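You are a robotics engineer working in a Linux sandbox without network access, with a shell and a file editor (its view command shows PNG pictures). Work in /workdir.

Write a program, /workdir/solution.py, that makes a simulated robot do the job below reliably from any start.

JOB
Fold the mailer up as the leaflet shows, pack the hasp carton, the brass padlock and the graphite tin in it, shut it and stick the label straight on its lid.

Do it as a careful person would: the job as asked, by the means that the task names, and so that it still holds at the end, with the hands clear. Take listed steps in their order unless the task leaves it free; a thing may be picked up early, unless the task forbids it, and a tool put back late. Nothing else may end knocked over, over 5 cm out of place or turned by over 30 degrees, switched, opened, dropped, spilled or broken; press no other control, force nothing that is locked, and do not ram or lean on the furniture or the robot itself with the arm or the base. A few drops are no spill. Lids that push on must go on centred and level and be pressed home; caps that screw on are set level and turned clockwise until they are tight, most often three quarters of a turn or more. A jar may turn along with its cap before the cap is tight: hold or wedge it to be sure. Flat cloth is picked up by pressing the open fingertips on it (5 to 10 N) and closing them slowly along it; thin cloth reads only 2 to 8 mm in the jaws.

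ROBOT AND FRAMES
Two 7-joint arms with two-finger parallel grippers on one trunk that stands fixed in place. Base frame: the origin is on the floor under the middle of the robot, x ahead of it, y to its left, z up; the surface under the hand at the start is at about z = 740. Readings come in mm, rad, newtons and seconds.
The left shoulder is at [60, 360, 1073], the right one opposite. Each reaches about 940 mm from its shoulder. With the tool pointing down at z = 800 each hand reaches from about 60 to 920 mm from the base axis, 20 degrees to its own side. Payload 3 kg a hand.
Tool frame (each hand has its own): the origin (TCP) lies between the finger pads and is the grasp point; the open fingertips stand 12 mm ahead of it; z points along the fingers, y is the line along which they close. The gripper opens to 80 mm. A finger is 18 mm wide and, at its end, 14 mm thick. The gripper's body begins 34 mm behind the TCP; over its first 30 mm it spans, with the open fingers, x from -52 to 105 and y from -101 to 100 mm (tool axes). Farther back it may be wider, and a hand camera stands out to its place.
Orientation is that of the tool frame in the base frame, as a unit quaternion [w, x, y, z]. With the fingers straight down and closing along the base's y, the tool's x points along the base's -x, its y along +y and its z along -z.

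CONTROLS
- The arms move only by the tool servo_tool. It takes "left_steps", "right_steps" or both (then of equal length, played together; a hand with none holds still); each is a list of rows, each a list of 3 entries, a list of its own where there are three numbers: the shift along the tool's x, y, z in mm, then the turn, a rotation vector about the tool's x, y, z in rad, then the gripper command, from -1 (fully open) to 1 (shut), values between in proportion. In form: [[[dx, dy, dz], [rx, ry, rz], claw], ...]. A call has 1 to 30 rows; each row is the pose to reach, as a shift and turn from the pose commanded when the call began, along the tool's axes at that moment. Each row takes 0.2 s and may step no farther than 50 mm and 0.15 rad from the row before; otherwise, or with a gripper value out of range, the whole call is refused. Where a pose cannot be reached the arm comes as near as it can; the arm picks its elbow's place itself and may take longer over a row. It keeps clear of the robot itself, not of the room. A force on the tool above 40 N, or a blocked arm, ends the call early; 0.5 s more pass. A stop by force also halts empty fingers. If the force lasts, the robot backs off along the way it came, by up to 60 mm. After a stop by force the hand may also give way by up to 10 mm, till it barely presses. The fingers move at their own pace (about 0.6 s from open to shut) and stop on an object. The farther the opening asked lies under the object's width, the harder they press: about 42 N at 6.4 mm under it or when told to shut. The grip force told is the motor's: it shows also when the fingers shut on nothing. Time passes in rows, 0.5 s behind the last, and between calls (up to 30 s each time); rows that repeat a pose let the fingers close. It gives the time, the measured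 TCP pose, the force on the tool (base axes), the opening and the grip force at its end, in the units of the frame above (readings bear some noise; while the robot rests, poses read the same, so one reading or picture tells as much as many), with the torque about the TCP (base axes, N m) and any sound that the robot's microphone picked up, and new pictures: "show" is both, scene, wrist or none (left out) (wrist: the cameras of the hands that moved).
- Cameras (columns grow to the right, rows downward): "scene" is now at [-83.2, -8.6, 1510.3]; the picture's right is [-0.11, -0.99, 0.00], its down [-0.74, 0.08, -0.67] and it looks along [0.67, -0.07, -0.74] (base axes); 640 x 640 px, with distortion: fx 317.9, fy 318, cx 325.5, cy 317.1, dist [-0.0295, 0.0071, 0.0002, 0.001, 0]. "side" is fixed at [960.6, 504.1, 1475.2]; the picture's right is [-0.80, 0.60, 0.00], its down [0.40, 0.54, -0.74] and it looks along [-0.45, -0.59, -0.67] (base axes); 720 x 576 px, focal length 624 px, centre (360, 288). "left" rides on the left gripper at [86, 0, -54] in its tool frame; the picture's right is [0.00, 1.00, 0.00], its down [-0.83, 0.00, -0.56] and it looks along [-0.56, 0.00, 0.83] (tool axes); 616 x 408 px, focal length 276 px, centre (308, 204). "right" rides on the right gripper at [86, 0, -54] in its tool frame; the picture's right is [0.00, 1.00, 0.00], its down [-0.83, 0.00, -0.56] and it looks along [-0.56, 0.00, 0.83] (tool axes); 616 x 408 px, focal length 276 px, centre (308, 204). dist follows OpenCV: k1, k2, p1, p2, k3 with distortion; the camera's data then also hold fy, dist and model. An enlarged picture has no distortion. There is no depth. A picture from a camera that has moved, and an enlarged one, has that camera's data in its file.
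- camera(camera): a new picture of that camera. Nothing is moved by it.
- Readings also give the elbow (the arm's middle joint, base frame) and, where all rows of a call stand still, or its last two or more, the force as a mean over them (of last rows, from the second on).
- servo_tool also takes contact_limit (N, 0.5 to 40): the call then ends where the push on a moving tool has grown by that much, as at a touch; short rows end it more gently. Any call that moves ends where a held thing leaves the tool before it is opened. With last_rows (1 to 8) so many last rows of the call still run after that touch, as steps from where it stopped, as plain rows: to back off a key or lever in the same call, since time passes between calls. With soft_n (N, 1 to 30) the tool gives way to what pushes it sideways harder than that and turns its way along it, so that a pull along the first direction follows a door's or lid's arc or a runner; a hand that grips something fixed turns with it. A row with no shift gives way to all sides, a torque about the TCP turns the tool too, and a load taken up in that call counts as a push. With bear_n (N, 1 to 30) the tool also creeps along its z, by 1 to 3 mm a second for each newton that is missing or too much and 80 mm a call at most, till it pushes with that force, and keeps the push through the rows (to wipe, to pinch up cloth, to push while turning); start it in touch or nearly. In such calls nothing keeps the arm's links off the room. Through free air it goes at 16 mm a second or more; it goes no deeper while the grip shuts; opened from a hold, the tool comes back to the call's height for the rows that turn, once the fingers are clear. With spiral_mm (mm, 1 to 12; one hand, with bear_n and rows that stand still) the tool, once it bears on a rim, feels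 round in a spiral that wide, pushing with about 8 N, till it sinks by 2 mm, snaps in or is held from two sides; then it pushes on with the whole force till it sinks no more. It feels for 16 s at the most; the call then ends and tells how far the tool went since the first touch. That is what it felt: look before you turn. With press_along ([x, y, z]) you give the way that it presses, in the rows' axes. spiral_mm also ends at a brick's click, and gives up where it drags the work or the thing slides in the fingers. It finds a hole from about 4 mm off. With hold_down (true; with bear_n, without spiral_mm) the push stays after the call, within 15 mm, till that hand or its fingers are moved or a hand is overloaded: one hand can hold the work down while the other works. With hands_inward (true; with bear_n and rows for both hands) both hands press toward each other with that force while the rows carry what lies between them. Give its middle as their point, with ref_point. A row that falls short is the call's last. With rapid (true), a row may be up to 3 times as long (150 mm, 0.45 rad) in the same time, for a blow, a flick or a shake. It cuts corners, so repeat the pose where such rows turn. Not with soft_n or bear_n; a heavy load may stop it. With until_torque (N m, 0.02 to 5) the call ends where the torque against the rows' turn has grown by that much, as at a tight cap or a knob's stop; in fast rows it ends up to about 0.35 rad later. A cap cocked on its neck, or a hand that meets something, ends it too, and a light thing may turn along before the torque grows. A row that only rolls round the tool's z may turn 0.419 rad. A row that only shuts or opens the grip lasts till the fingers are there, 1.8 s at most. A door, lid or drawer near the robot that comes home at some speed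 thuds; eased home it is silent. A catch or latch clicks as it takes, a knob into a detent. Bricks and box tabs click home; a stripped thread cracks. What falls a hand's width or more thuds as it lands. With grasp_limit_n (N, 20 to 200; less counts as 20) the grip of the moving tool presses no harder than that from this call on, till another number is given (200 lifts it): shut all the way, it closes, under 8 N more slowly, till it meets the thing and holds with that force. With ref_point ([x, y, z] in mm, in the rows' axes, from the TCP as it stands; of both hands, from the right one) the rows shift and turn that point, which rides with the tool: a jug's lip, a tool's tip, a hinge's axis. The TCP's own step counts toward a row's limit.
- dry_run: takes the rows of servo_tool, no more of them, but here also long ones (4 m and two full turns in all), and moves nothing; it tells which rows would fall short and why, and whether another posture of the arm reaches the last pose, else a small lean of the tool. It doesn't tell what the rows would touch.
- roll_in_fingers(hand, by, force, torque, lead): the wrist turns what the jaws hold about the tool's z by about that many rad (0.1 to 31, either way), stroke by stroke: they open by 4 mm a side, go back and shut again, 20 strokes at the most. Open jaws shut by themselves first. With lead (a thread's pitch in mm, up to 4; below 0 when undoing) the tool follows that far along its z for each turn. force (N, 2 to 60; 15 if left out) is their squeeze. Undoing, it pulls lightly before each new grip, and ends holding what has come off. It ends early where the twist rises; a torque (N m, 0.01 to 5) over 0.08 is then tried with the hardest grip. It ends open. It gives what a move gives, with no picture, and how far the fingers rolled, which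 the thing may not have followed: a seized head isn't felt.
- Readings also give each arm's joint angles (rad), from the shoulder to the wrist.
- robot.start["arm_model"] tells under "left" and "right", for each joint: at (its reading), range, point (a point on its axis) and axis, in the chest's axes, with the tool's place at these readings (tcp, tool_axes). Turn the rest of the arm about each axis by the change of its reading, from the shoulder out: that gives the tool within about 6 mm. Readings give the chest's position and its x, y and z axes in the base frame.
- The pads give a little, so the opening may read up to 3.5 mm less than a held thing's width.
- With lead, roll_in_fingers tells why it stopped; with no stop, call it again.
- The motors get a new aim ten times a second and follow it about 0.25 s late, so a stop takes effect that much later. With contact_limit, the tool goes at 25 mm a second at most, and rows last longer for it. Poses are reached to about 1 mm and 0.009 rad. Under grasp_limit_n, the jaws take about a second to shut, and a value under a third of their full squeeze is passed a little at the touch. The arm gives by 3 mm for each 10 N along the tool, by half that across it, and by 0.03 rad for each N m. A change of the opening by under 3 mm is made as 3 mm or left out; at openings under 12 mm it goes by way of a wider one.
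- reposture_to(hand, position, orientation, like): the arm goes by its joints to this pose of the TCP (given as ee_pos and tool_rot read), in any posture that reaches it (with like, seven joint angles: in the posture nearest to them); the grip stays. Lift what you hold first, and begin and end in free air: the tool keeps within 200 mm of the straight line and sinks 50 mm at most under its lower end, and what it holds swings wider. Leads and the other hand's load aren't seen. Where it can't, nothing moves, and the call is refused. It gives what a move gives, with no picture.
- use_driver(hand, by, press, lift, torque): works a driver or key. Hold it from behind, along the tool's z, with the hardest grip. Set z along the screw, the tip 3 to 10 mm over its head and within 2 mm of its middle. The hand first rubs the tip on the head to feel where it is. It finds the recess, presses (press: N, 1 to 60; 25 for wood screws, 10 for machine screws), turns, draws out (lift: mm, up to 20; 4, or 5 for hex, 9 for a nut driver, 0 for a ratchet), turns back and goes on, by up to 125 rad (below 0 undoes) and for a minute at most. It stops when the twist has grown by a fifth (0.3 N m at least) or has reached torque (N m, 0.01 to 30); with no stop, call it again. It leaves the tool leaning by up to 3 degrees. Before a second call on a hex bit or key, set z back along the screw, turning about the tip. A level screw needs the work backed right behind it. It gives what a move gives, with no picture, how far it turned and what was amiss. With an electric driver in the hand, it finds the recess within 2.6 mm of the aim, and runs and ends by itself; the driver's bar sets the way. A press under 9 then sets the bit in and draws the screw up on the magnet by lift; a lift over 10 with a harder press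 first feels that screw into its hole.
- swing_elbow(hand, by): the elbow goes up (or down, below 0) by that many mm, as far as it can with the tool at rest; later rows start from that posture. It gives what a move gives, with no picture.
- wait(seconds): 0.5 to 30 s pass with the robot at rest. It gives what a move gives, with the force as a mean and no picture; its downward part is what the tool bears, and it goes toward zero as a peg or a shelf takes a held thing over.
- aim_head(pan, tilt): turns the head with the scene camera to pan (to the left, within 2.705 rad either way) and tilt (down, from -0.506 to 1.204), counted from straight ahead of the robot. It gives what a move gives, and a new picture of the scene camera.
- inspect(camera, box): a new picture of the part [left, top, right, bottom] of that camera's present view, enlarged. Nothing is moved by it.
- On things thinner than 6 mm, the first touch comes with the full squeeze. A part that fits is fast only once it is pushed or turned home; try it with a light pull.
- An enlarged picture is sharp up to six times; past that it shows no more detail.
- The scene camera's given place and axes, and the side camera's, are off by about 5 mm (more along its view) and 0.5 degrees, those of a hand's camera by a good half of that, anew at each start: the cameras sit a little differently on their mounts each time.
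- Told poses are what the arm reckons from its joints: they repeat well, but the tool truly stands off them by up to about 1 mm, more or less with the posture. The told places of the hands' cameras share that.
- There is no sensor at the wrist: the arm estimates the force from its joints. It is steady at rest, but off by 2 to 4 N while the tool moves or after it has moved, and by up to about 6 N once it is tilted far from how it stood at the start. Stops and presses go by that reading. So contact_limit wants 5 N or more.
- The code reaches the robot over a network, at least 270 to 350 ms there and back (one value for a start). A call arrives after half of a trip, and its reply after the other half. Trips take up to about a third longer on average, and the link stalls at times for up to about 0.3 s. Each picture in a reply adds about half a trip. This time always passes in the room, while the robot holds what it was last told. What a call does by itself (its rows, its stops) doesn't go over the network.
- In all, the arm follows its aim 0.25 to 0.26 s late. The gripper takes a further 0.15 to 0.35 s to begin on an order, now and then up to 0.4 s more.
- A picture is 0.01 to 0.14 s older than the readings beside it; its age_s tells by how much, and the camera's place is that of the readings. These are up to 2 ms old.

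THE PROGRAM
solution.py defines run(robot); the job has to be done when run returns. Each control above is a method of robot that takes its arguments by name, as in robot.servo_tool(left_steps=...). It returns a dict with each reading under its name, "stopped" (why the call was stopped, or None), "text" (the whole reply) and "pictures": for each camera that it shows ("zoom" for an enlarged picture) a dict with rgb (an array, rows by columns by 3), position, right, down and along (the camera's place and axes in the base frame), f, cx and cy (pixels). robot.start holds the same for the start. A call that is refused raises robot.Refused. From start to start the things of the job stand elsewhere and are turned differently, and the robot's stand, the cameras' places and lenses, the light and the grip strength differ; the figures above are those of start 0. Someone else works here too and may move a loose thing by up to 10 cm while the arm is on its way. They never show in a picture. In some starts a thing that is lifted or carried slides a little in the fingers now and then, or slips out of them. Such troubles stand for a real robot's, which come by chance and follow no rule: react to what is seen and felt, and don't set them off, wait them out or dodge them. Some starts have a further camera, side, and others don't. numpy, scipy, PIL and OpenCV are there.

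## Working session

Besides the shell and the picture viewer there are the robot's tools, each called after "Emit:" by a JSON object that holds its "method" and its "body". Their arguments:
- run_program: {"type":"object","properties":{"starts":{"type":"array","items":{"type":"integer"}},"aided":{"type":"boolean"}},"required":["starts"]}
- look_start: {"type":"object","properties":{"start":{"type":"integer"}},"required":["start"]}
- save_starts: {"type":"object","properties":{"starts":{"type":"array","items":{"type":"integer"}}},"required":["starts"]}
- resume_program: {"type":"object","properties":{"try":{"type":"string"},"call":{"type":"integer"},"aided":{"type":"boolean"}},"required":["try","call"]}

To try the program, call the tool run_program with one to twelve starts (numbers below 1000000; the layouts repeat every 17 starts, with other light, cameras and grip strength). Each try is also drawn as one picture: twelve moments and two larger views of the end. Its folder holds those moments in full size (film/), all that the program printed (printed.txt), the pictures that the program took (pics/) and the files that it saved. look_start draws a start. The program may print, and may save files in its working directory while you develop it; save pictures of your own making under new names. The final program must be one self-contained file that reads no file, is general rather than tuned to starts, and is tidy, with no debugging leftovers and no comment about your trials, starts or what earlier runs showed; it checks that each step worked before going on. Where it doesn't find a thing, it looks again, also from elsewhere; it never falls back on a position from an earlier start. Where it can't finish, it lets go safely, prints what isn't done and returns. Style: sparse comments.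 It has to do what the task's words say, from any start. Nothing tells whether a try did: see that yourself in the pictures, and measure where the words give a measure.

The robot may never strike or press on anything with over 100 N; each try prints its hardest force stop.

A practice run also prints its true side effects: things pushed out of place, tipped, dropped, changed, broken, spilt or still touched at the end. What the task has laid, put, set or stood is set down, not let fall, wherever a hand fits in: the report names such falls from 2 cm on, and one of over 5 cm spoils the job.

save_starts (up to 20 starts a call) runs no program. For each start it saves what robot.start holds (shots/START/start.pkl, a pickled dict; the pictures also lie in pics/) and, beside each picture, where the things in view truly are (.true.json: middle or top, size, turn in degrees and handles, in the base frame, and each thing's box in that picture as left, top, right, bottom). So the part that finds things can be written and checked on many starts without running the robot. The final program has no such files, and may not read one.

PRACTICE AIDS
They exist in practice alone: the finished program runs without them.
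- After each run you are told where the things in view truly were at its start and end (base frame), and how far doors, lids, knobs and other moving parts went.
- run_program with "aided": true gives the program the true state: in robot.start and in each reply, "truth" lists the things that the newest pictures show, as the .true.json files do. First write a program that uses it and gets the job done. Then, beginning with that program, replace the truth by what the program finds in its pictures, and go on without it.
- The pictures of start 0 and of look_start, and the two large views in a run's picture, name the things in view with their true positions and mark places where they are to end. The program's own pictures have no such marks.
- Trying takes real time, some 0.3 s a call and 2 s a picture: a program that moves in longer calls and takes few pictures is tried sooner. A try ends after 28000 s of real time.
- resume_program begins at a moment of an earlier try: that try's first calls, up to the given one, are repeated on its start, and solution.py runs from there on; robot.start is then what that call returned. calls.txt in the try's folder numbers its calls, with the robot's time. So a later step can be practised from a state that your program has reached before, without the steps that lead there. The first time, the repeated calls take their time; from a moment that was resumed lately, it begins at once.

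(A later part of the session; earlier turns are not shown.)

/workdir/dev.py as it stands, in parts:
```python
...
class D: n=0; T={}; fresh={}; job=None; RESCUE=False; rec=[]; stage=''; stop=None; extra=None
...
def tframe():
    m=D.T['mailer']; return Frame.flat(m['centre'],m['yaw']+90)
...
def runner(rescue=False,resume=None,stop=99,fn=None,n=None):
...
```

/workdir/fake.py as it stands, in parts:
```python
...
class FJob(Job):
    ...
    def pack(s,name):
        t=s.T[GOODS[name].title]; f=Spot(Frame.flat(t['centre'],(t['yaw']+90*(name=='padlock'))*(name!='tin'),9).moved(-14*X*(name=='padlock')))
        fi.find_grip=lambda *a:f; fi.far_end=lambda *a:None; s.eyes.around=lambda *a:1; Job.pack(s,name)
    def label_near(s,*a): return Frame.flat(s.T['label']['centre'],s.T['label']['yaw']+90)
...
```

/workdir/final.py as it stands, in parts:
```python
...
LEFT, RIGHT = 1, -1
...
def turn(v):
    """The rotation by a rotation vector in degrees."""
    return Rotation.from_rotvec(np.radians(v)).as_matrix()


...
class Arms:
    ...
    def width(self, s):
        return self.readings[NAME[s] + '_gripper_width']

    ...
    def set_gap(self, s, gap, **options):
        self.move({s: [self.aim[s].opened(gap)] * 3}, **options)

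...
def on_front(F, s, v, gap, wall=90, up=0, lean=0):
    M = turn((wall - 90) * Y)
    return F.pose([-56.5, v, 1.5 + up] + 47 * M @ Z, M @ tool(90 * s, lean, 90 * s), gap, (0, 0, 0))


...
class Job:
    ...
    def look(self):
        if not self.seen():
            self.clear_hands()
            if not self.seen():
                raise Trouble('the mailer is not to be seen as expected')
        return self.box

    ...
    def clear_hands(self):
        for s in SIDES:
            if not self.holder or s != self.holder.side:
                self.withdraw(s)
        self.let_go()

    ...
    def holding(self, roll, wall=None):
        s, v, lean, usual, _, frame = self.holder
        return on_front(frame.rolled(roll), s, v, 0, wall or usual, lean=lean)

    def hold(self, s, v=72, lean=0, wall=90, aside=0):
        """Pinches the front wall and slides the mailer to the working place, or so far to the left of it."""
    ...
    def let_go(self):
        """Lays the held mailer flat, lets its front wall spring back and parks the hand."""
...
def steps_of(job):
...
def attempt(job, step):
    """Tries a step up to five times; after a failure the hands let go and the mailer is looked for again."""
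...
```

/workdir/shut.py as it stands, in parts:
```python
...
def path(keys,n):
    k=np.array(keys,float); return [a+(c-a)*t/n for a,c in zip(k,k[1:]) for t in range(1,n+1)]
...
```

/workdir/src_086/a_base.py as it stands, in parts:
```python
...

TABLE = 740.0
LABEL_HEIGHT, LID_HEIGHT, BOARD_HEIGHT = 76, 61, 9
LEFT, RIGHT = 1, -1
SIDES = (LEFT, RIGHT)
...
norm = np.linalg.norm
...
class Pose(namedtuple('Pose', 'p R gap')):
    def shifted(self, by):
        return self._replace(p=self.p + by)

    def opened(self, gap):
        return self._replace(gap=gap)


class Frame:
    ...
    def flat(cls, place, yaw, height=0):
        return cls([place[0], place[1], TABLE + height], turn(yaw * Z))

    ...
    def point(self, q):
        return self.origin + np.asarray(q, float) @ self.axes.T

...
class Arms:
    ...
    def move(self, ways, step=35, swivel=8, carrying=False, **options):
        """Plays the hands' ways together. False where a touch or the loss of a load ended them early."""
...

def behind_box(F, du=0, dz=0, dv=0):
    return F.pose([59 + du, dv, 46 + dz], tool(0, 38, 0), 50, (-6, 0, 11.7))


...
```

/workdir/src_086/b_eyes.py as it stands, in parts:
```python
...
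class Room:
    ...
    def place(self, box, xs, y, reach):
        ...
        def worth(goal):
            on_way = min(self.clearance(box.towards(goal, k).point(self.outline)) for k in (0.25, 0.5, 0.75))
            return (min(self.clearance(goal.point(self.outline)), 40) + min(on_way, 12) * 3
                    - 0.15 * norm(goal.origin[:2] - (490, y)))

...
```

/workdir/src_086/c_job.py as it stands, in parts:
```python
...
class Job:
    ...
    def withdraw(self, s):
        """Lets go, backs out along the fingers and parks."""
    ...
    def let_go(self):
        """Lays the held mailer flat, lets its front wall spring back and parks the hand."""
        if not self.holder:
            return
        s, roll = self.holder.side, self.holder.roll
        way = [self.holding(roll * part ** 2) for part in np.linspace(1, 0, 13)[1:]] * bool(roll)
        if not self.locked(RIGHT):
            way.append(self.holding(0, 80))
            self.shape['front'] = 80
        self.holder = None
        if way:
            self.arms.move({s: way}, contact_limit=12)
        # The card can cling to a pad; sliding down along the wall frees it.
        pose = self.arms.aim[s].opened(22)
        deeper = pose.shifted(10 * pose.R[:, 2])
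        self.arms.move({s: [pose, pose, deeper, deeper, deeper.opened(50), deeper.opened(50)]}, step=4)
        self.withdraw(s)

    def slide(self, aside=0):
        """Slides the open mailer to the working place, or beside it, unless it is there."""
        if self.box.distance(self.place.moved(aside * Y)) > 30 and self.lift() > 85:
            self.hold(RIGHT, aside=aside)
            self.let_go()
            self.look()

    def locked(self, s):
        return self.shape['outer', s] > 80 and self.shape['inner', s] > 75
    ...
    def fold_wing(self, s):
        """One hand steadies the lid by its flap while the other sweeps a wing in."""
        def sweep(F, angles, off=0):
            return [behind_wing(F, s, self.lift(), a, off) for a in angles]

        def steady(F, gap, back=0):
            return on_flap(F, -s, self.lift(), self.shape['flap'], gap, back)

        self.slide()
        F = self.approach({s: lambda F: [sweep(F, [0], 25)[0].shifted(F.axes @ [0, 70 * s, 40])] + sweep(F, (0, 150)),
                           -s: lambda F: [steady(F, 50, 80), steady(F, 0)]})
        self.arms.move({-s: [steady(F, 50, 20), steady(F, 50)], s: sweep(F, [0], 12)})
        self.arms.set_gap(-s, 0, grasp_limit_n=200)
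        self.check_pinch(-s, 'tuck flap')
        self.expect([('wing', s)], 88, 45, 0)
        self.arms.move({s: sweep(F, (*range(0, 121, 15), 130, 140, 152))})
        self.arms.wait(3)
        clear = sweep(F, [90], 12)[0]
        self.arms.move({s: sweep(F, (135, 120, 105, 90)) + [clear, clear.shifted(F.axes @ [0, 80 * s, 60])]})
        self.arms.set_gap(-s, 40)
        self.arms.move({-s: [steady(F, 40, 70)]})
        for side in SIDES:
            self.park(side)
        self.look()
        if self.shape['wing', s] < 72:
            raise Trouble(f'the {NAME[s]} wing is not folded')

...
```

```bash
cd /workdir
python3 - <<'E'
import re
p='src/c_job.py'; s=open(p).read()
old=s[s.index("        self.holder = None\n        if way:\n"):s.index("    def slide(self, aside=0):")]
new='''        self.holder = None
        if way:
            with suppress(Trouble):
                self.arms.move({s: way}, contact_limit=12)
        self.release(s)
        self.withdraw(s)

    def release(self, s):
        """Opens the fingers. The card can cling to a pad; sliding slowly down along it frees it."""
        pose = self.arms.aim[s].opened(22)
        deeper = pose.shifted(10 * pose.R[:, 2])
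        for _ in range(3):
            with suppress(Trouble):
                self.arms.move({s: [pose, pose, deeper, deeper, deeper.opened(50), deeper.opened(50)]}, step=0.7)
                return

'''
s=s.replace(old,new)
assert s.count("        self.slide()\n")==2
s=s.replace("        self.slide()\n","        self.slide(overreach(self.place))\n")
s=s.replace("def slide(self, aside=0):","def slide(self, aside):")
open(p,'w').write(s)
p='src/a_base.py'; s=open(p).read()
s=s.replace('''def behind_box(F''','''def overreach(F):
    """How far to the left the mailer has to go for the left hand to reach over its open lid with ease."""
    ahead, aside = F.point(142 * X)[:2] - LEFT_SHOULDER
    return max(0, -aside - np.sqrt(735 ** 2 - ahead ** 2))


def behind_box(F''')
s=s.replace("TABLE = 740.0\n","TABLE = 740.0\nLEFT_SHOULDER = (60, 360)\n")
open(p,'w').write(s)
p='src/b_eyes.py'; s=open(p).read()
s=s.replace("""                    - 0.15 * norm(goal.origin[:2] - (490, y)))""","""                    - 0.15 * norm(goal.origin[:2] - (490, y)) - max(0, overreach(goal) - 80))""")
open(p,'w').write(s)
E
./build; grep -n 'room.place' src/c_job.py; python3 - <<'E'
import sys; sys.path.insert(0,'/workdir')
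from final import *
for p in((470,-180),(500,-180),(530,-84),(560,-120),(530,-200),(440,-230),(501,-111),(526,-150),(526,-200),(420,-230)): print(p,round(overreach(Frame.flat(p,0))))
E
sed -i 's/fi.far_end=lambda \*a:None/fi.carton_offset=lambda *a:0/' fake.py; time python3 fake.py
```

```text
275:            goal = self.room.place(F, [self.edge + SETBACK], F.origin[1], 30)
321:        self.place = self.room.place(self.box, np.arange(self.edge + SETBACK, 560, 10), -70, 160)
(470, -180) 55
(500, -180) 91
(530, -84) 37
(560, -120) 122
(530, -200) 153
(440, -230) 73
(501, -111) 23
(526, -150) 97
(526, -200) 147
(420, -230) 53
0 from [459. -24.] 19 edge [420. -34.] 49 place [490. -74.] 44 t840 reach 0.15 approach:990 feeder 6.8 take_label:1439 wall 310.47 take_label:1436
1 from [511.  39.] 23 edge [468.  19.] 45 place [488. -31.] 47 t841 reach 0.15 crease_flap:1272 feeder 6.8 take_label:1439 wall 95.1 take_label:1436
2 from [496. -60.] 14 edge [420. -60.] 44 place [490. -70.] 40 t840 reach 0.2 approach:990 feeder 6.8 take_label:1439 wall 204.45 take_label:1436
3 from [504. -64.] 1 edge [420. -84.] 44 place [480. -94.] 41 t840 reach 0.19 ready:956 feeder 6.8 take_label:1439 wall 269.95 take_label:1436
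4 from [526. -49.] -27 edge [472. -49.] 66 place [492. -69.] 55 t839 reach 0.21 crease_flap:1272 feeder 6.8 take_label:1439 wall 334.28 take_label:1436
5 from [451. -32.] 3 edge [416. -32.] 45 place [456. -32.] 44 t837 reach 0.1 crease_flap:1272 feeder 6.8 take_label:1439 wall 347.85 take_label:1436
6 from [ 514. -155.] 22 edge [ 471. -155.] 43 place [ 491. -155.] 42 t871 reach 0.15 ready:956 feeder 6.8 take_label:1439 wall 58.63 take_label:1436
7 from [ 540. -132.] -10 edge [ 469. -132.] 63 place [ 469. -102.] 40 t837 reach 0.15 ready:956 feeder 6.8 take_label:1439 wall 324.26 take_label:1436
8 from [445. -55.] 12 edge [420. -75.] 45 place [490. -75.] 43 t838 reach 0.21 approach:990 feeder 6.8 take_label:1439 wall 294.18 take_label:1436
9 from [ 503. -142.] -20 edge [ 423. -142.] 59 place [ 493. -132.] 45 t866 reach 0.14 approach:990 feeder 6.8 take_label:1439 wall 70.06 take_label:1436
10 from [ 574. -125.] 29 edge [ 526. -125.] 41 place [526. -75.] 74 t843 reach 0.28 crease_flap:1272 feeder 6.8 take_label:1439 wall 223.09 take_label:1436
11 from [ 522. -133.] -23 edge [ 469. -133.] 71 place [ 479. -103.] 40 t844 reach 0.18 ready:956 feeder 6.8 take_label:1439 wall 236.61 take_label:1436
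12 from [ 456. -176.] -29 edge [ 372. -176.] 60 place [ 492. -116.] 40 t837 reach 0.01 approach:990 feeder 6.8 take_label:1439 wall 31.2 take_label:1436
13 from [498. -19.] 12 edge [468.   1.] 42 place [488.   1.] 42 t838 reach 0.1 crease_flap:1272 feeder 5.59 fold_wing:1372 wall 168.65 take_label:1436
14 from [ 462. -208.] 13 edge [ 422. -208.] 77 place [ 492. -178.] 42 t866 reach 0.07 approach:990 feeder 6.8 take_label:1439 wall 72.92 take_label:1436
15 from [500. -25.] -10 edge [423. -45.] 45 place [493. -75.] 45 t836 reach 0.18 approach:990 feeder 6.8 take_label:1439 wall 337.36 take_label:1436
16 from [541. -78.] 9 edge [518. -88.] 46 place [518. -88.] 46 t835 reach 0.28 crease_flap:1272 feeder 6.8 take_label:1439 wall 336.5 take_label:1436
real	1m33.939s
user	2m53.588s
sys	0m0.404s
```

```bash
cd /workdir; cat > tmp/rel.py <<'E'
import sys; sys.path.insert(0,'/workdir')
import dev, numpy as np
from final import *
from dev import D
def cycles(job):
    S=steps_of(job)
    for t,st in S[:3]: attempt(job,st)
    for k in range(22):
        s=(LEFT,RIGHT)[k%2]
        try:
            job.hold(s)
            for r in (26,0,30,10,26):
                job.holder=job.holder._replace(roll=-r*s)
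                job.arms.move({s:[job.holding(-r*s, 90+(r-15)*.5)]},swivel=5)
            w=job.arms.width(s); _rel=job.release; got={}
            def rel(h):
                got['a']=np.array(D.T['mailer']['centre']); got['w']=job.arms.width(s); _rel(h); got['b']=np.array(D.T['mailer']['centre'])
            job.release=rel
            job.let_go(); del job.release
            job.look()
            print('REL',k,s,w,got['w'],'z',got['a'][2],'moved',(got['b']-got['a'])[:2],'then',(np.array(D.T['mailer']['centre'])-got['b']),D.T['mailer']['tilt'])
        except Trouble as e:
            print('TROUBLE',e); vars(job).pop('release',None)
            try: job.clear_hands(); job.look()
            except Trouble: return
E
cat > solution.py <<'E'
import sys; sys.path[:0]=['/workdir','/workdir/tmp']
import dev, rel
run=dev.runner(fn=rel.cycles,stop=0)
E
```

```text
(no output)
```

Emit:
{"method": "run_program", "body": {"starts": [302,304,305,312], "aided": true}}

```text
start 302: the program ran to its end; ended at 1127 s after 623 calls; force stops 0; side effects: none; picture: runs/090_start302/film.png
truly, at the start (base frame, mm): mailer middle [498.0, -19.0, 741.0], turned -78.0 degrees; hasp carton middle [589.0, 318.0, 757.0], turned -94.0 degrees; mailer inside top [502.0, -18.0, 743.0], turned -78.0 degrees; brass padlock middle [520.0, 328.0, 757.0], turned -13.0 degrees; graphite tin middle [660.0, 310.0, 757.0], turned -97.0 degrees; label middle [620.0, -217.0, 816.0], turned -124.0 degrees; label feeder middle [668.0, -250.0, 777.0], turned -124.0 degrees; mailer right inner wall middle [538.0, -202.0, 741.0], turned to 0.0 degrees (shut 90.0, open 0.0); mailer right wall top middle [531.0, -170.0, 741.0], turned to 0.0 degrees (shut 90.0, open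 0.0); mailer right back ear middle [604.0, -113.0, 741.0], turned to 0.0 degrees (shut 90.0, open 0.0); mailer right outer wall middle [524.0, -139.0, 741.0], turned to -0.0 degrees (shut 90.0, open 0.0); order board middle [589.0, 318.0, 744.0], turned -97.0 degrees; mailer right lid wing middle [686.0, -84.0, 741.0], turned to 0.0 degrees (shut 90.0, open 0.0); mailer right front ear middle [440.0, -149.0, 741.0], turned to -0.0 degrees (shut 90.0, open 0.0); mailer left inner wall middle [458.0, 163.0, 741.0], turned to 0.0 degrees (shut 90.0, open 0.0); mailer back wall middle [581.0, -1.0, 741.0], turned to -0.0 degrees (shut 90.0, open 0.0)
truly, at the end (base frame, mm): mailer middle [520.0, -4.0, 741.0], turned -91.0 degrees; hasp carton middle [589.0, 318.0, 757.0], turned -94.0 degrees; mailer inside top [524.0, -4.0, 743.0], turned -91.0 degrees; brass padlock middle [520.0, 328.0, 757.0], turned -13.0 degrees; graphite tin middle [660.0, 310.0, 757.0], turned -97.0 degrees; label middle [620.0, -217.0, 816.0], turned -124.0 degrees; order board middle [589.0, 318.0, 744.0], turned -97.0 degrees; label feeder middle [668.0, -250.0, 777.0], turned -124.0 degrees; mailer right lid wing middle [631.0, -109.0, 840.0], turned to 0.2 degrees (shut 90.0, open 0.0); mailer left lid wing middle [632.0, 98.0, 840.0], turned to 1.2 degrees (shut 90.0, open 0.0); mailer right inner wall middle [518.0, -190.0, 748.0], turned to 1.3 degrees (shut 90.0, open 0.0); mailer left inner wall middle [522.0, 182.0, 748.0], turned to 1.2 degrees (shut 90.0, open 0.0); mailer right wall top middle [519.0, -159.0, 743.0], turned to 7.7 degrees (shut 90.0, open 0.0); mailer left wall top middle [522.0, 151.0, 743.0], turned to 8.1 degrees (shut 90.0, open 0.0); mailer right front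 ear middle [456.0, -118.0, 768.0], turned to -1.2 degrees (shut 90.0, open 0.0); mailer right back ear middle [585.0, -120.0, 767.0], turned to 1.4 degrees (shut 90.0, open 0.0)
truly, parts that move: mailer right inner wall turns from 90 (shut) to 0 (open) degrees: 0 at the start, 0 to 7.3 on the way, 1.3 at the end; mailer right wall top turns from 90 (shut) to 0 (open) degrees: 0 at the start, 0 to 19.4 on the way, 7.7 at the end; mailer right back ear turns from 90 (shut) to 0 (open) degrees: 0 at the start, -1.1 to 1.5 on the way, 1.4 at the end; mailer right outer wall turns from 90 (shut) to 0 (open) degrees: -0 at the start, -0 to 2.5 on the way, 0.8 at the end; mailer right lid wing turns from 90 (shut) to 0 (open) degrees: 0 at the start, 0 to 0.2 on the way, 0.2 at the end; mailer right front ear turns from 90 (shut) to 0 (open) degrees: -0 at the start, -5.4 to -0 on the way, -1.2 at the end; mailer left inner wall turns from 90 (shut) to 0 (open) degrees: 0 at the start, 0 to 9.3 on the way, 1.2 at the end; mailer back wall turns from 90 (shut) to 0 (open) degrees: -0 at the start, -0.7 to 137 on the way, 68.1 at the end

start 304: the program ran to its end; ended at 1221 s after 685 calls; force stops 0; side effects: none; picture: runs/090_start304/film.png
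truly, at the start (base frame, mm): mailer middle [500.0, -25.0, 741.0], turned -100.0 degrees; hasp carton middle [569.0, 250.0, 757.0], turned 79.0 degrees; mailer inside top [504.0, -26.0, 743.0], turned -100.0 degrees; brass padlock middle [637.0, 233.0, 757.0], turned 160.0 degrees; graphite tin middle [499.0, 267.0, 757.0], turned 76.0 degrees; label middle [470.0, -381.0, 816.0], turned -125.0 degrees; order board middle [569.0, 250.0, 744.0], turned 76.0 degrees; mailer right lid wing middle [649.0, -157.0, 741.0], turned to 0.0 degrees (shut 90.0, open 0.0); mailer right back ear middle [562.0, -153.0, 741.0], turned to 0.0 degrees (shut 90.0, open 0.0); mailer left inner wall middle [534.0, 159.0, 741.0], turned to 0.0 degrees (shut 90.0, open 0.0); mailer left wall top middle [528.0, 127.0, 741.0], turned to 0.0 degrees (shut 90.0, open 0.0); mailer right inner wall middle [466.0, -208.0, 741.0], turned to 0.0 degrees (shut 90.0, open 0.0); mailer right wall top middle [472.0, -177.0, 741.0], turned to 0.0 degrees (shut 90.0, open 0.0); mailer right outer wall middle [478.0, -145.0, 741.0], turned to -0.0 degrees (shut 90.0, open 0.0); label feeder middle [518.0, -414.0, 777.0], turned -125.0 degrees; mailer lid middle [667.0, -56.0, 741.0], turned to -0.0 degrees (shut 90.0, open 0.0)
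truly, at the end (base frame, mm): mailer middle [485.0, -71.0, 741.0], turned -90.0 degrees; hasp carton middle [569.0, 250.0, 757.0], turned 79.0 degrees; mailer inside top [489.0, -71.0, 743.0], turned -90.0 degrees; brass padlock middle [637.0, 233.0, 757.0], turned 160.0 degrees; graphite tin middle [499.0, 267.0, 757.0], turned 76.0 degrees; label middle [470.0, -381.0, 816.0], turned -125.0 degrees; label feeder middle [518.0, -414.0, 777.0], turned -125.0 degrees; order board middle [569.0, 250.0, 744.0], turned 76.0 degrees; mailer left lid wing middle [597.0, 33.0, 839.0], turned to 0.7 degrees (shut 90.0, open 0.0); mailer right lid wing middle [598.0, -174.0, 839.0], turned to 0.3 degrees (shut 90.0, open 0.0); mailer left inner wall middle [484.0, 115.0, 749.0], turned to 1.3 degrees (shut 90.0, open 0.0); mailer right inner wall middle [487.0, -257.0, 749.0], turned to 1.3 degrees (shut 90.0, open 0.0); mailer left wall top middle [484.0, 84.0, 743.0], turned to 9.7 degrees (shut 90.0, open 0.0); mailer right wall top middle [487.0, -226.0, 743.0], turned to 10.2 degrees (shut 90.0, open 0.0); mailer left back ear middle [550.0, 44.0, 768.0], turned to 1.4 degrees (shut 90.0, open 0.0); mailer left front ear middle [422.0, 43.0, 768.0], turned to -1.0 degrees (shut 90.0, open 0.0)
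truly, parts that move: mailer right lid wing turns from 90 (shut) to 0 (open) degrees: 0 at the start, 0 to 0.3 on the way, 0.3 at the end; mailer right back ear turns from 90 (shut) to 0 (open) degrees: 0 at the start, -1.1 to 1.5 on the way, 1.4 at the end; mailer left inner wall turns from 90 (shut) to 0 (open) degrees: 0 at the start, 0 to 7.2 on the way, 1.3 at the end; mailer left wall top turns from 90 (shut) to 0 (open) degrees: 0 at the start, 0 to 23.1 on the way, 9.7 at the end; mailer right inner wall turns from 90 (shut) to 0 (open) degrees: 0 at the start, 0 to 4.9 on the way, 1.3 at the end; mailer right wall top turns from 90 (shut) to 0 (open) degrees: 0 at the start, -0.1 to 23.8 on the way, 10.2 at the end; mailer right outer wall turns from 90 (shut) to 0 (open) degrees: -0 at the start, -0 to 2.5 on the way, 0.7 at the end; mailer lid turns from 90 (shut) to 0 (open) degrees: -0 at the start, -39.5 to 1 on the way, -19.4 at the end

start 305: the program ran to its end; ended at 943 s after 526 calls; force stops 1, the hardest at 40 N; side effects: none; picture: runs/090_start305/film.png
truly, at the start (base frame, mm): mailer middle [541.0, -78.0, 741.0], turned -81.0 degrees; hasp carton middle [680.0, 253.0, 757.0], turned -69.0 degrees; mailer inside top [545.0, -78.0, 743.0], turned -81.0 degrees; brass padlock middle [613.0, 232.0, 757.0], turned 12.0 degrees; graphite tin middle [749.0, 275.0, 757.0], turned -72.0 degrees; label middle [675.0, -374.0, 816.0], turned -122.0 degrees; mailer right front ear middle [475.0, -204.0, 741.0], turned to -0.0 degrees (shut 90.0, open 0.0); mailer right outer wall middle [559.0, -199.0, 741.0], turned to -0.0 degrees (shut 90.0, open 0.0); mailer right wall top middle [564.0, -231.0, 741.0], turned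 to 0.0 degrees (shut 90.0, open 0.0); mailer right inner wall middle [569.0, -263.0, 741.0], turned to 0.0 degrees (shut 90.0, open 0.0); order board middle [680.0, 253.0, 744.0], turned -72.0 degrees; mailer front wall middle [456.0, -91.0, 741.0], turned to 0.0 degrees (shut 90.0, open 0.0); mailer right back ear middle [641.0, -179.0, 741.0], turned to 0.0 degrees (shut 90.0, open 0.0); mailer left inner wall middle [513.0, 106.0, 741.0], turned to 0.0 degrees (shut 90.0, open 0.0); mailer back wall middle [625.0, -65.0, 741.0], turned to -0.0 degrees (shut 90.0, open 0.0); mailer left wall top middle [518.0, 75.0, 741.0], turned to 0.0 degrees (shut 90.0, open 0.0)
truly, at the end (base frame, mm): mailer middle [493.0, -85.0, 788.0], turned -89.0 degrees; hasp carton middle [680.0, 253.0, 757.0], turned -69.0 degrees; mailer inside top [497.0, -85.0, 785.0], turned -89.0 degrees; brass padlock middle [613.0, 232.0, 757.0], turned 12.0 degrees; graphite tin middle [749.0, 275.0, 757.0], turned -72.0 degrees; label middle [675.0, -374.0, 816.0], turned -122.0 degrees; mailer left front ear middle [470.0, 30.0, 858.0], turned to -0.9 degrees (shut 90.0, open 0.0); mailer right front ear middle [476.0, -200.0, 858.0], turned to -1.2 degrees (shut 90.0, open 0.0); mailer left inner wall middle [494.0, 102.0, 792.0], turned to 1.2 degrees (shut 90.0, open 0.0); mailer right inner wall middle [503.0, -271.0, 791.0], turned to 1.2 degrees (shut 90.0, open 0.0); mailer left wall top middle [491.0, 70.0, 788.0], turned to 8.7 degrees (shut 90.0, open 0.0); mailer right wall top middle [498.0, -239.0, 788.0], turned to 8.8 degrees (shut 90.0, open 0.0); mailer left outer wall middle [491.0, 38.0, 788.0], turned to 0.5 degrees (shut 90.0, open 0.0); mailer right outer wall middle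 [496.0, -207.0, 788.0], turned to 0.3 degrees (shut 90.0, open 0.0); label feeder middle [725.0, -405.0, 777.0], turned -122.0 degrees; order board middle [680.0, 253.0, 744.0], turned -72.0 degrees
truly, parts that move: mailer right front ear turns from 90 (shut) to 0 (open) degrees: -0 at the start, -4.5 to -0 on the way, -1.2 at the end; mailer right outer wall turns from 90 (shut) to 0 (open) degrees: -0 at the start, -0 to 2.5 on the way, 0.3 at the end; mailer right wall top turns from 90 (shut) to 0 (open) degrees: 0 at the start, 0 to 21.9 on the way, 8.8 at the end; mailer right inner wall turns from 90 (shut) to 0 (open) degrees: 0 at the start, 0 to 5.2 on the way, 1.2 at the end; mailer front wall turns from 90 (shut) to 0 (open) degrees: 0 at the start, 0 to 136.9 on the way, 65 at the end; mailer right back ear turns from 90 (shut) to 0 (open) degrees: 0 at the start, -1.1 to 1.4 on the way, 1.4 at the end; mailer left inner wall turns from 90 (shut) to 0 (open) degrees: 0 at the start, 0 to 9.2 on the way, 1.2 at the end; mailer back wall turns from 90 (shut) to 0 (open) degrees: -0 at the start, -0.5 to 137.6 on the way, 66.7 at the end

start 312: the program ran to its end; ended at 725 s after 408 calls; force stops 0; side effects: none; picture: runs/090_start312/film.png
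truly, at the start (base frame, mm): mailer middle [514.0, -155.0, 741.0], turned -68.0 degrees; hasp carton middle [624.0, 150.0, 757.0], turned -93.0 degrees; mailer inside top [517.0, -153.0, 743.0], turned -68.0 degrees; brass padlock middle [555.0, 159.0, 757.0], turned -12.0 degrees; graphite tin middle [696.0, 142.0, 757.0], turned -96.0 degrees; label middle [523.0, -520.0, 816.0], turned -101.0 degrees; order board middle [624.0, 150.0, 744.0], turned -96.0 degrees; mailer left inner wall middle [445.0, 18.0, 741.0], turned to 0.0 degrees (shut 90.0, open 0.0); mailer right front ear middle [478.0, -293.0, 741.0], turned to -0.0 degrees (shut 90.0, open 0.0); mailer left back ear middle [549.0, -17.0, 741.0], turned to 0.0 degrees (shut 90.0, open 0.0); mailer left wall top middle [456.0, -11.0, 741.0], turned to 0.0 degrees (shut 90.0, open 0.0); mailer right outer wall middle [559.0, -269.0, 741.0], turned to -0.0 degrees (shut 90.0, open 0.0); mailer right wall top middle [571.0, -299.0, 741.0], turned to 0.0 degrees (shut 90.0, open 0.0); mailer left lid wing middle [634.0, 4.0, 741.0], turned to 0.0 degrees (shut 90.0, open 0.0); mailer left outer wall middle [468.0, -41.0, 741.0], turned to -0.0 degrees (shut 90.0, open 0.0); mailer right inner wall middle [583.0, -328.0, 741.0], turned to 0.0 degrees (shut 90.0, open 0.0)
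truly, at the end (base frame, mm): mailer middle [479.0, -400.0, 950.0], turned -91.0 degrees; hasp carton middle [624.0, 150.0, 757.0], turned -93.0 degrees; mailer inside top [481.0, -400.0, 946.0], turned -91.0 degrees; brass padlock middle [555.0, 159.0, 757.0], turned -12.0 degrees; graphite tin middle [696.0, 142.0, 757.0], turned -96.0 degrees; label middle [523.0, -520.0, 816.0], turned -101.0 degrees; mailer right front ear middle [479.0, -515.0, 1027.0], turned to -1.3 degrees (shut 90.0, open 0.0); mailer front wall middle [481.0, -400.0, 1027.0], turned to 52.3 degrees (shut 90.0, open 0.0); mailer right outer wall middle [478.0, -523.0, 950.0], turned to 0.7 degrees (shut 90.0, open 0.0); mailer right wall top middle [478.0, -555.0, 950.0], turned to 8.4 degrees (shut 90.0, open 0.0); mailer right inner wall middle [484.0, -586.0, 951.0], turned to 1.3 degrees (shut 90.0, open 0.0); mailer right back ear middle [520.0, -515.0, 892.0], turned to 1.0 degrees (shut 90.0, open 0.0); mailer back wall middle [522.0, -400.0, 891.0], turned to 67.1 degrees (shut 90.0, open 0.0); mailer left front ear middle [482.0, -285.0, 1027.0], turned to -0.3 degrees (shut 90.0, open 0.0); mailer left outer wall middle [480.0, -278.0, 950.0], turned to 0.5 degrees (shut 90.0, open 0.0); mailer right lid wing middle [600.0, -504.0, 864.0], turned to 0.5 degrees (shut 90.0, open 0.0)
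truly, parts that move: mailer left inner wall turns from 90 (shut) to 0 (open) degrees: 0 at the start, 0 to 9.1 on the way, 1.3 at the end; mailer right front ear turns from 90 (shut) to 0 (open) degrees: -0 at the start, -3.1 to -0 on the way, -1.3 at the end; mailer left back ear turns from 90 (shut) to 0 (open) degrees: 0 at the start, -4.6 to 0.1 on the way, 0 at the end; mailer left wall top turns from 90 (shut) to 0 (open) degrees: 0 at the start, 0 to 14.2 on the way, 1.3 at the end; mailer right outer wall turns from 90 (shut) to 0 (open) degrees: -0 at the start, -0 to 2.5 on the way, 0.7 at the end; mailer right wall top turns from 90 (shut) to 0 (open) degrees: 0 at the start, 0 to 22.6 on the way, 8.4 at the end; mailer left lid wing turns from 90 (shut) to 0 (open) degrees: 0 at the start, 0 to 2.2 on the way, 1.2 at the end; mailer left outer wall turns from 90 (shut) to 0 (open) degrees: -0 at the start, -0 to 2.4 on the way, 0.5 at the end
```

```bash
cd /workdir; for n in 302 304 305 312; do echo "# $n"; grep 'REL\|TROUBLE\|passed its\|CRASH' runs/090_start$n/log.txt | sed -E 's/\.0\b//g; s/ +/ /g; s/REL [0-9]+ //; s/moved //; s/-?0\./0/g' | awk '{print}' | cut -c1-110 | sort | uniq -c | sort -rn | head -24; done
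```

```text
# 302
      4 1 2.9 2.9 z 742 [0 0] then [0 0 0] 0
      2 -1 2.9 2.9 z 741 [0 0] then [0 0 0] 0
      1 1 2.9 2.9 z 742 [0 1.] then [0 0 0] 0
      1 1 2.9 2.9 z 742 [-1. 0] then [0 0 0] 0
      1 1 2.9 2.9 z 741 [0 0] then [0 0 0] 0
      1 1 2.9 2.9 z 741 [-1. 0] then [0 0 0] 0
      1 1 2.6 2.6 z 742 [-5. 0] then [0 0 0] 0
      1 1 2.6 2.6 z 742 [-5. -1.] then [0 0 0] 0
      1 1 2.6 2.6 z 742 [-3. 1.] then [0 0 0] 0
      1 -1 2.9 2.9 z 742 [0 0] then [0 0 0] 0
      1 -1 2.9 2.9 z 742 [ 0 -1.] then [0 0 0] 0
      1 -1 2.9 2.9 z 741 [0 1.] then [0 0 0] 0
      1 -1 2.9 2.9 z 741 [-1. 0] then [0 0 0] 0
      1 -1 2.9 2.9 z 741 [ 0 -1.] then [0 0 0] 0
      1 -1 2.6 2.9 z 742 [-1. 0] then [0 0 0] 0
      1 -1 2.6 2.6 z 742 [7. 1.] then [0 0 0] 0
      1 -1 2.6 2.6 z 742 [5. 1.] then [0 0 0] 0
      1 -1 2.6 2.6 z 741 [-1. 0] then [0 0 0] 0
# 304
      2 1 2.9 2.9 z 742 [0 0] then [0 0 0] 0
      2 1 2.3 2.3 z 742 [-4. 0] then [0 0 0] 0
      2 -1 2.3 2.3 z 742 [-3. 0] then [0 0 0] 0
      1 1 2.9 2.9 z 742 [-1. 0] then [0 0 0] 0
      1 1 2.9 2.9 z 742 [-1. -1.] then [0 0 0] 0
      1 1 2.9 2.9 z 741 [0 0] then [0 0 0] 0
      1 1 2.9 2.9 z 741 [-1. 0] then [0 0 0] 0
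      1 1 2.3 2.3 z 742 [-7. -1.] then [0 0 0] 0
      1 1 2.3 2.3 z 742 [-5. 0] then [0 0 0] 0
      1 1 2.3 2.3 z 742 [-3. 0] then [0 0 0] 0
      1 -1 2.9 2.9 z 742 [0 0] then [0 0 0] 0
      1 -1 2.9 2.9 z 742 [-1. 0] then [0 0 0] 0
      1 -1 2.9 2.9 z 741 [0 0] then [0 0 0] 0
      1 -1 2.6 2.6 z 741 [-1. -1.] then [0 0 0] 0
      1 -1 2.3 2.3 z 742 [-6. 0] then [0 0 0] 0
      1 -1 2.3 2.3 z 742 [-5. 1.] then [0 0 0] 0
      1 -1 2.3 2.3 z 742 [-5. 0] then [0 0 0] 0
      1 -1 2.3 2.3 z 742 [-3. 1.] then [0 0 0] 0
      1 -1 2.3 2.3 z 742 [-2. -1.] then [0 0 0] 0
# 305
      3 -1 2.9 2.9 z 741 [0 0] then [0 0 0] 0
      2 1 2.9 2.9 z 742 [0 0] then [0 0 0] 0
      1 TROUBLE the mailer is not to be seen as expected
      1 1 2.9 2.9 z 742 [0 1.] then [0 0 0] 0
      1 1 2.9 2.9 z 742 [-1. 0] then [0 0 0] 0
      1 1 2.9 2.9 z 741 [-1. 0] then [0 0 0] 0
      1 1 2.6 2.4 z 742 [-4. 0] then [0 0 0] 0
      1 1 2.4 2.4 z 742 [-5. 0] then [0 0 0] 0
      1 1 2.4 2.4 z 742 [-5. -1.] then [0 0 0] 0
      1 -1 2.9 2.9 z 742 [0 0] then [0 0 0] 0
      1 -1 2.6 2.9 z 742 [0 1.] then [0 0 0] 0
      1 -1 2.6 2.6 z 742 [-1. -1.] then [0 0 0] 0
      1 -1 2.4 2.6 z 742 [0 0] then [0 0 0] 0
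      1 -1 2.4 2.4 z 742 [ 0 -1.] then [0 0 0] 0
      1  ![495] t915 serv let_go:1046 F 3 2 w 2.4 49.8 stopped in row 12 (left hand): the force on the tool passed its
# 312
      3 1 2.9 2.9 z 741 [0 0] then [0 0 0] 0
      2 1 2.9 2.9 z 742 [0 0] then [0 0 0] 0
      1 TROUBLE the mailer is not to be seen as expected
      1 1 2.9 2.9 z 741 [-1. 1.] then [0 0 0] 0
      1 -1 2.9 2.9 z 742 [1. 0] then [0 0 0] 0
      1 -1 2.7 2.9 z 742 [0 0] then [0 0 0] 0
      1 -1 2.6 2.6 z 742 [12. -1.] then [0 0 0] 0
      1 -1 2.6 2.6 z 742 [10 -1.] then [0 0 0] 0
      1 -1 2.4 2.6 z 742 [-1. 0] then [0 0 0] 0
```

```bash
cd /workdir; for n in 305 312; do echo "# $n"; L=$(grep -n 'TROUBLE' runs/090_start$n/log.txt | head -1 | cut -d: -f1); head -$L runs/090_start$n/log.txt | grep -v ' fit\[\|ready:' | tail -9 | sed -E 's/\.0\b//g; s/ +/ /g; s/stopped in (row [0-9]+)[^|]*/STOP \1 /' | cut -c1-150; done; grep -h ' release:' runs/090_*/log.txt | awk '{print ($6>$7?$6:$7)}' | sort -n | uniq -c | tr '\n' ';'; ls runs/090_start312/film | tr '\n' ' '; grep -n 'def hand' -A14 model.py | cut -c1-200
```

```text
# 305
 .[490] t903 serv F 7 2 w 2.9 49.8 | [520, -70, 804] 0 25 FW=95 BW=68 L=-18 LOW=2 LWT=19 LIW=4
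 .[491] t905 serv F 5 1 w 2.6 49.8 | [520, -84, 742] 0 0 FW=82 BW=68 L=-18 LWT=8
 .[492] t908 serv F 12 2 w 2.6 49.8 | [520, -66, 811] -1 28 FW=96 BW=68 L=-18 LOW=2 LWT=22 LIW=3
 .[493] t910 serv F 1 2 w 2.4 49.8 | [520, -82, 764] 0 10 FW=86 BW=68 L=-18 LOW=2 LWT=9
 .[494] t911 serv F 6 2 w 2.2 49.8 | [520, -71, 802] 0 25 FW=94 BW=69 L=-18 LOW=2 LWT=19 LIW=3
 ![495] t915 serv let_go:1046 F 3 2 w 2.4 49.8 STOP row 12 | [520, -84, 742] 0 0 FW=89 BW=69 L=-18 LWT=9
 .[496] t920 serv release:1056<let_go:1047 F 6 1 w 50.1 49.8 | [522, -85, 742] 0 0 FW=59 BW=68 L=-18 LWT=9
 .[497] t922 serv withdraw:975<let_go:1048 F 1 1 w 49.8 49.8 | [494, -85, 788] 1 54 FW=65 BW=67 LWT=9
TROUBLE the mailer is not to be seen as expected
# 312
 .[371] t685 serv F 2 5 w 50 2.6 | [472, -167, 804] 0 25 FW=95 BW=69 L=-17 ROW=2 RWT=18 RIW=4
 .[372] t687 serv F 2 1 w 50 2.6 | [472, -152, 742] 0 0 FW=82 BW=69 L=-17 RWT=8
 .[373] t689 serv F 2 6 w 50 2.6 | [473, -171, 812] 0 28 FW=96 BW=69 L=-17 ROW=2 RWT=21 RIW=5
 .[374] t691 serv F 1 2 w 50 2.6 | [471, -155, 765] 0 10 FW=86 BW=69 L=-17 ROW=2 RWT=8
 .[375] t693 serv F 2 7 w 50 2.6 | [472, -167, 803] 0 25 FW=94 BW=69 L=-17 ROW=2 RWT=19 RIW=3
 .[376] t697 serv let_go:1046 F 1 0 w 50 2.6 | [470, -152, 742] 0 0 FW=80 BW=69 L=-17 RWT=8
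 ![377] t702 serv release:1056<let_go:1047 F 1 14 w 50 50.5 | [482, -152, 741] 0 0 FW=97 BW=69 L=-17 RWT=8
 .[378] t704 serv withdraw:975<let_go:1048 F 2 1 w 50 50 | [422, -151, 799] 0 59 FW=61 BW=69 RWT=8
TROUBLE the mailer is not to be seen as expected
      4 1;     46 2;     23 3;      1 4;      1 5;      1 6;      1 14;00_0s.png 01_20s.png 02_59s.png 03_84s.png 04_129s.png 05_166s.png 06_234s.png 07_291s.png 08_402s.png 09_499s.png 10_654s.png 11_725s.png 35:def hand(g):
36-    h=g/2; B={}
37-    for n,s in(('+',1),('-',-1)):
38-        y=lambda a,b:sorted((s*(h+a),s*(h+b)))
39-        B['tip'+n]=[(-8.7,8.7),y(0,13.3),(-5.5,12)]
40-        B['strut'+n]=[(-9,9),y(4,19),(-14,-5.5)]; B['strut2'+n]=[(-10.5,10.5),y(6,25),(-34,-14)]
41-    B['body']=[(-21,21),(-101,101),(-70,-34)]; B['body2']=[(-31,31),(-98,98),(-100,-70)]
42-    B['dark']=[(-52,-20),(-22,22),(-81,-44)]; B['cam']=[(77,111),(-13,13),(-80,-49)]; B['stalk']=[(30,80),(-6,6),(-105,-62)]
43-    B['link7']=[(-44,44),(-44,44),(-190,-107)]
44-    return {n:np.array(v,float) for n,v in B.items()}
45-def sdf(box,q):
46-    d=np.abs(q-box.mean(1))-(box[:,1]-box[:,0])/2
47-    return np.linalg.norm(np.maximum(d,0),axis=-1)+np.minimum(d.max(-1),0)
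48-def boxpts(b):
49-    g=np.stack(np.meshgrid(*[np.linspace(a,c,int((c-a)/6)+2) for a,c in b]),-1).reshape(-1,3); return g[sdf(b,g)>-1e-6]
```

```bash
cd /workdir; cat > tmp/rel.py <<'E'
import sys; sys.path.insert(0,'/workdir')
import dev, numpy as np, os
from final import *
from dev import D
def cycles(job):
    S=steps_of(job); A=job.arms
    for t,st in S[:3]: attempt(job,st)
    stops=[0]
    def mv(s,way,**o):
        try: A.move({s:way},**o)
        except Trouble: stops[0]+=1
    def wall(s,v): return on_front(dev.tframe(),s,v,0,D.T['mailer front wall']['now'])
    def off(s,v): P=A.pose(s); return (wall(s,v).p-P.p)@P.R[:,1]
    def dz(P,d): return P.shifted(d*P.R[:,2])
    def rot(P,a,ax): return P._replace(R=P.R@turn(a*ax))
    M=dict(
      slow=lambda s,P:mv(s,[dz(P,10),dz(P,10),dz(P,3)],step=.7),
      fast=lambda s,P:mv(s,[dz(P,10),dz(P,10),dz(P,3)],step=4),
      twist=lambda s,P:mv(s,[dz(P,2),rot(dz(P,2),8,Y),rot(dz(P,2),-8,Y),dz(P,2)],step=.7,swivel=2),
      peel=lambda s,P:mv(s,[dz(P,3),rot(dz(P,3),8,Z),rot(dz(P,3),-8,Z),dz(P,3)],step=.7,swivel=4),
      saw=lambda s,P:mv(s,[dz(P,4)]+[dz(P,5+i).shifted(4*(-1)**i*P.R[:,0]) for i in range(6)]+[dz(P,10),dz(P,3)],step=3),
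      repinch=lambda s,P:mv(s,[P.opened(0)]*3+[P]*2),
    )
    names=list(M); k=int(os.getcwd()[-1]) if os.getcwd()[-1].isdigit() else 0; n=0
    for s in (LEFT,RIGHT):
        job.hold(s); v=72*s; base=A.width(s)
        for c in range(30):
            for r in (26,0,30,10,26):
                mv(s,[job.holding(-r*s, 90+(r-15)*.5)],swivel=5)
            mv(s,[job.holding(-26*s*p**2) for p in np.linspace(1,0,9)[1:]]+[job.holding(0,80)])
            w=A.width(s)
            if w>base-.15 and c%3: continue
            P=A.aim[s].opened(22); mv(s,[P,P]); o0=off(s,v); res=[]
            if abs(o0)>7:
                m=names[(k+n)%len(names)]; n+=1; stops[0]=0
                for t in range(7):
                    mm=m if t<2 else 'fast'
                    M[mm](s,P); Q=A.aim[s]; mv(s,[Q.opened(38)]*2); o=off(s,v); res.append(f'{mm}:{o:.0f}')
                    if abs(o)<15: break
                    mv(s,[P,P])
                print('REL',m,len(res),'w',base,w,f'o {o0:.0f}',*res,'stops',stops[0])
            else: print('NOCLING',base,w)
            W=wall(s,v); mv(s,[W.opened(38)]); A.set_gap(s,0)
            if not 1.5<A.width(s)<5 or D.T['mailer']['tilt']>6: print('TROUBLE lost'); return
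            mv(s,[job.holding(0)],step=8)
        job.let_go()
        try: job.look()
        except Trouble: return
E
grep -c . solution.py
```

```text
3
```

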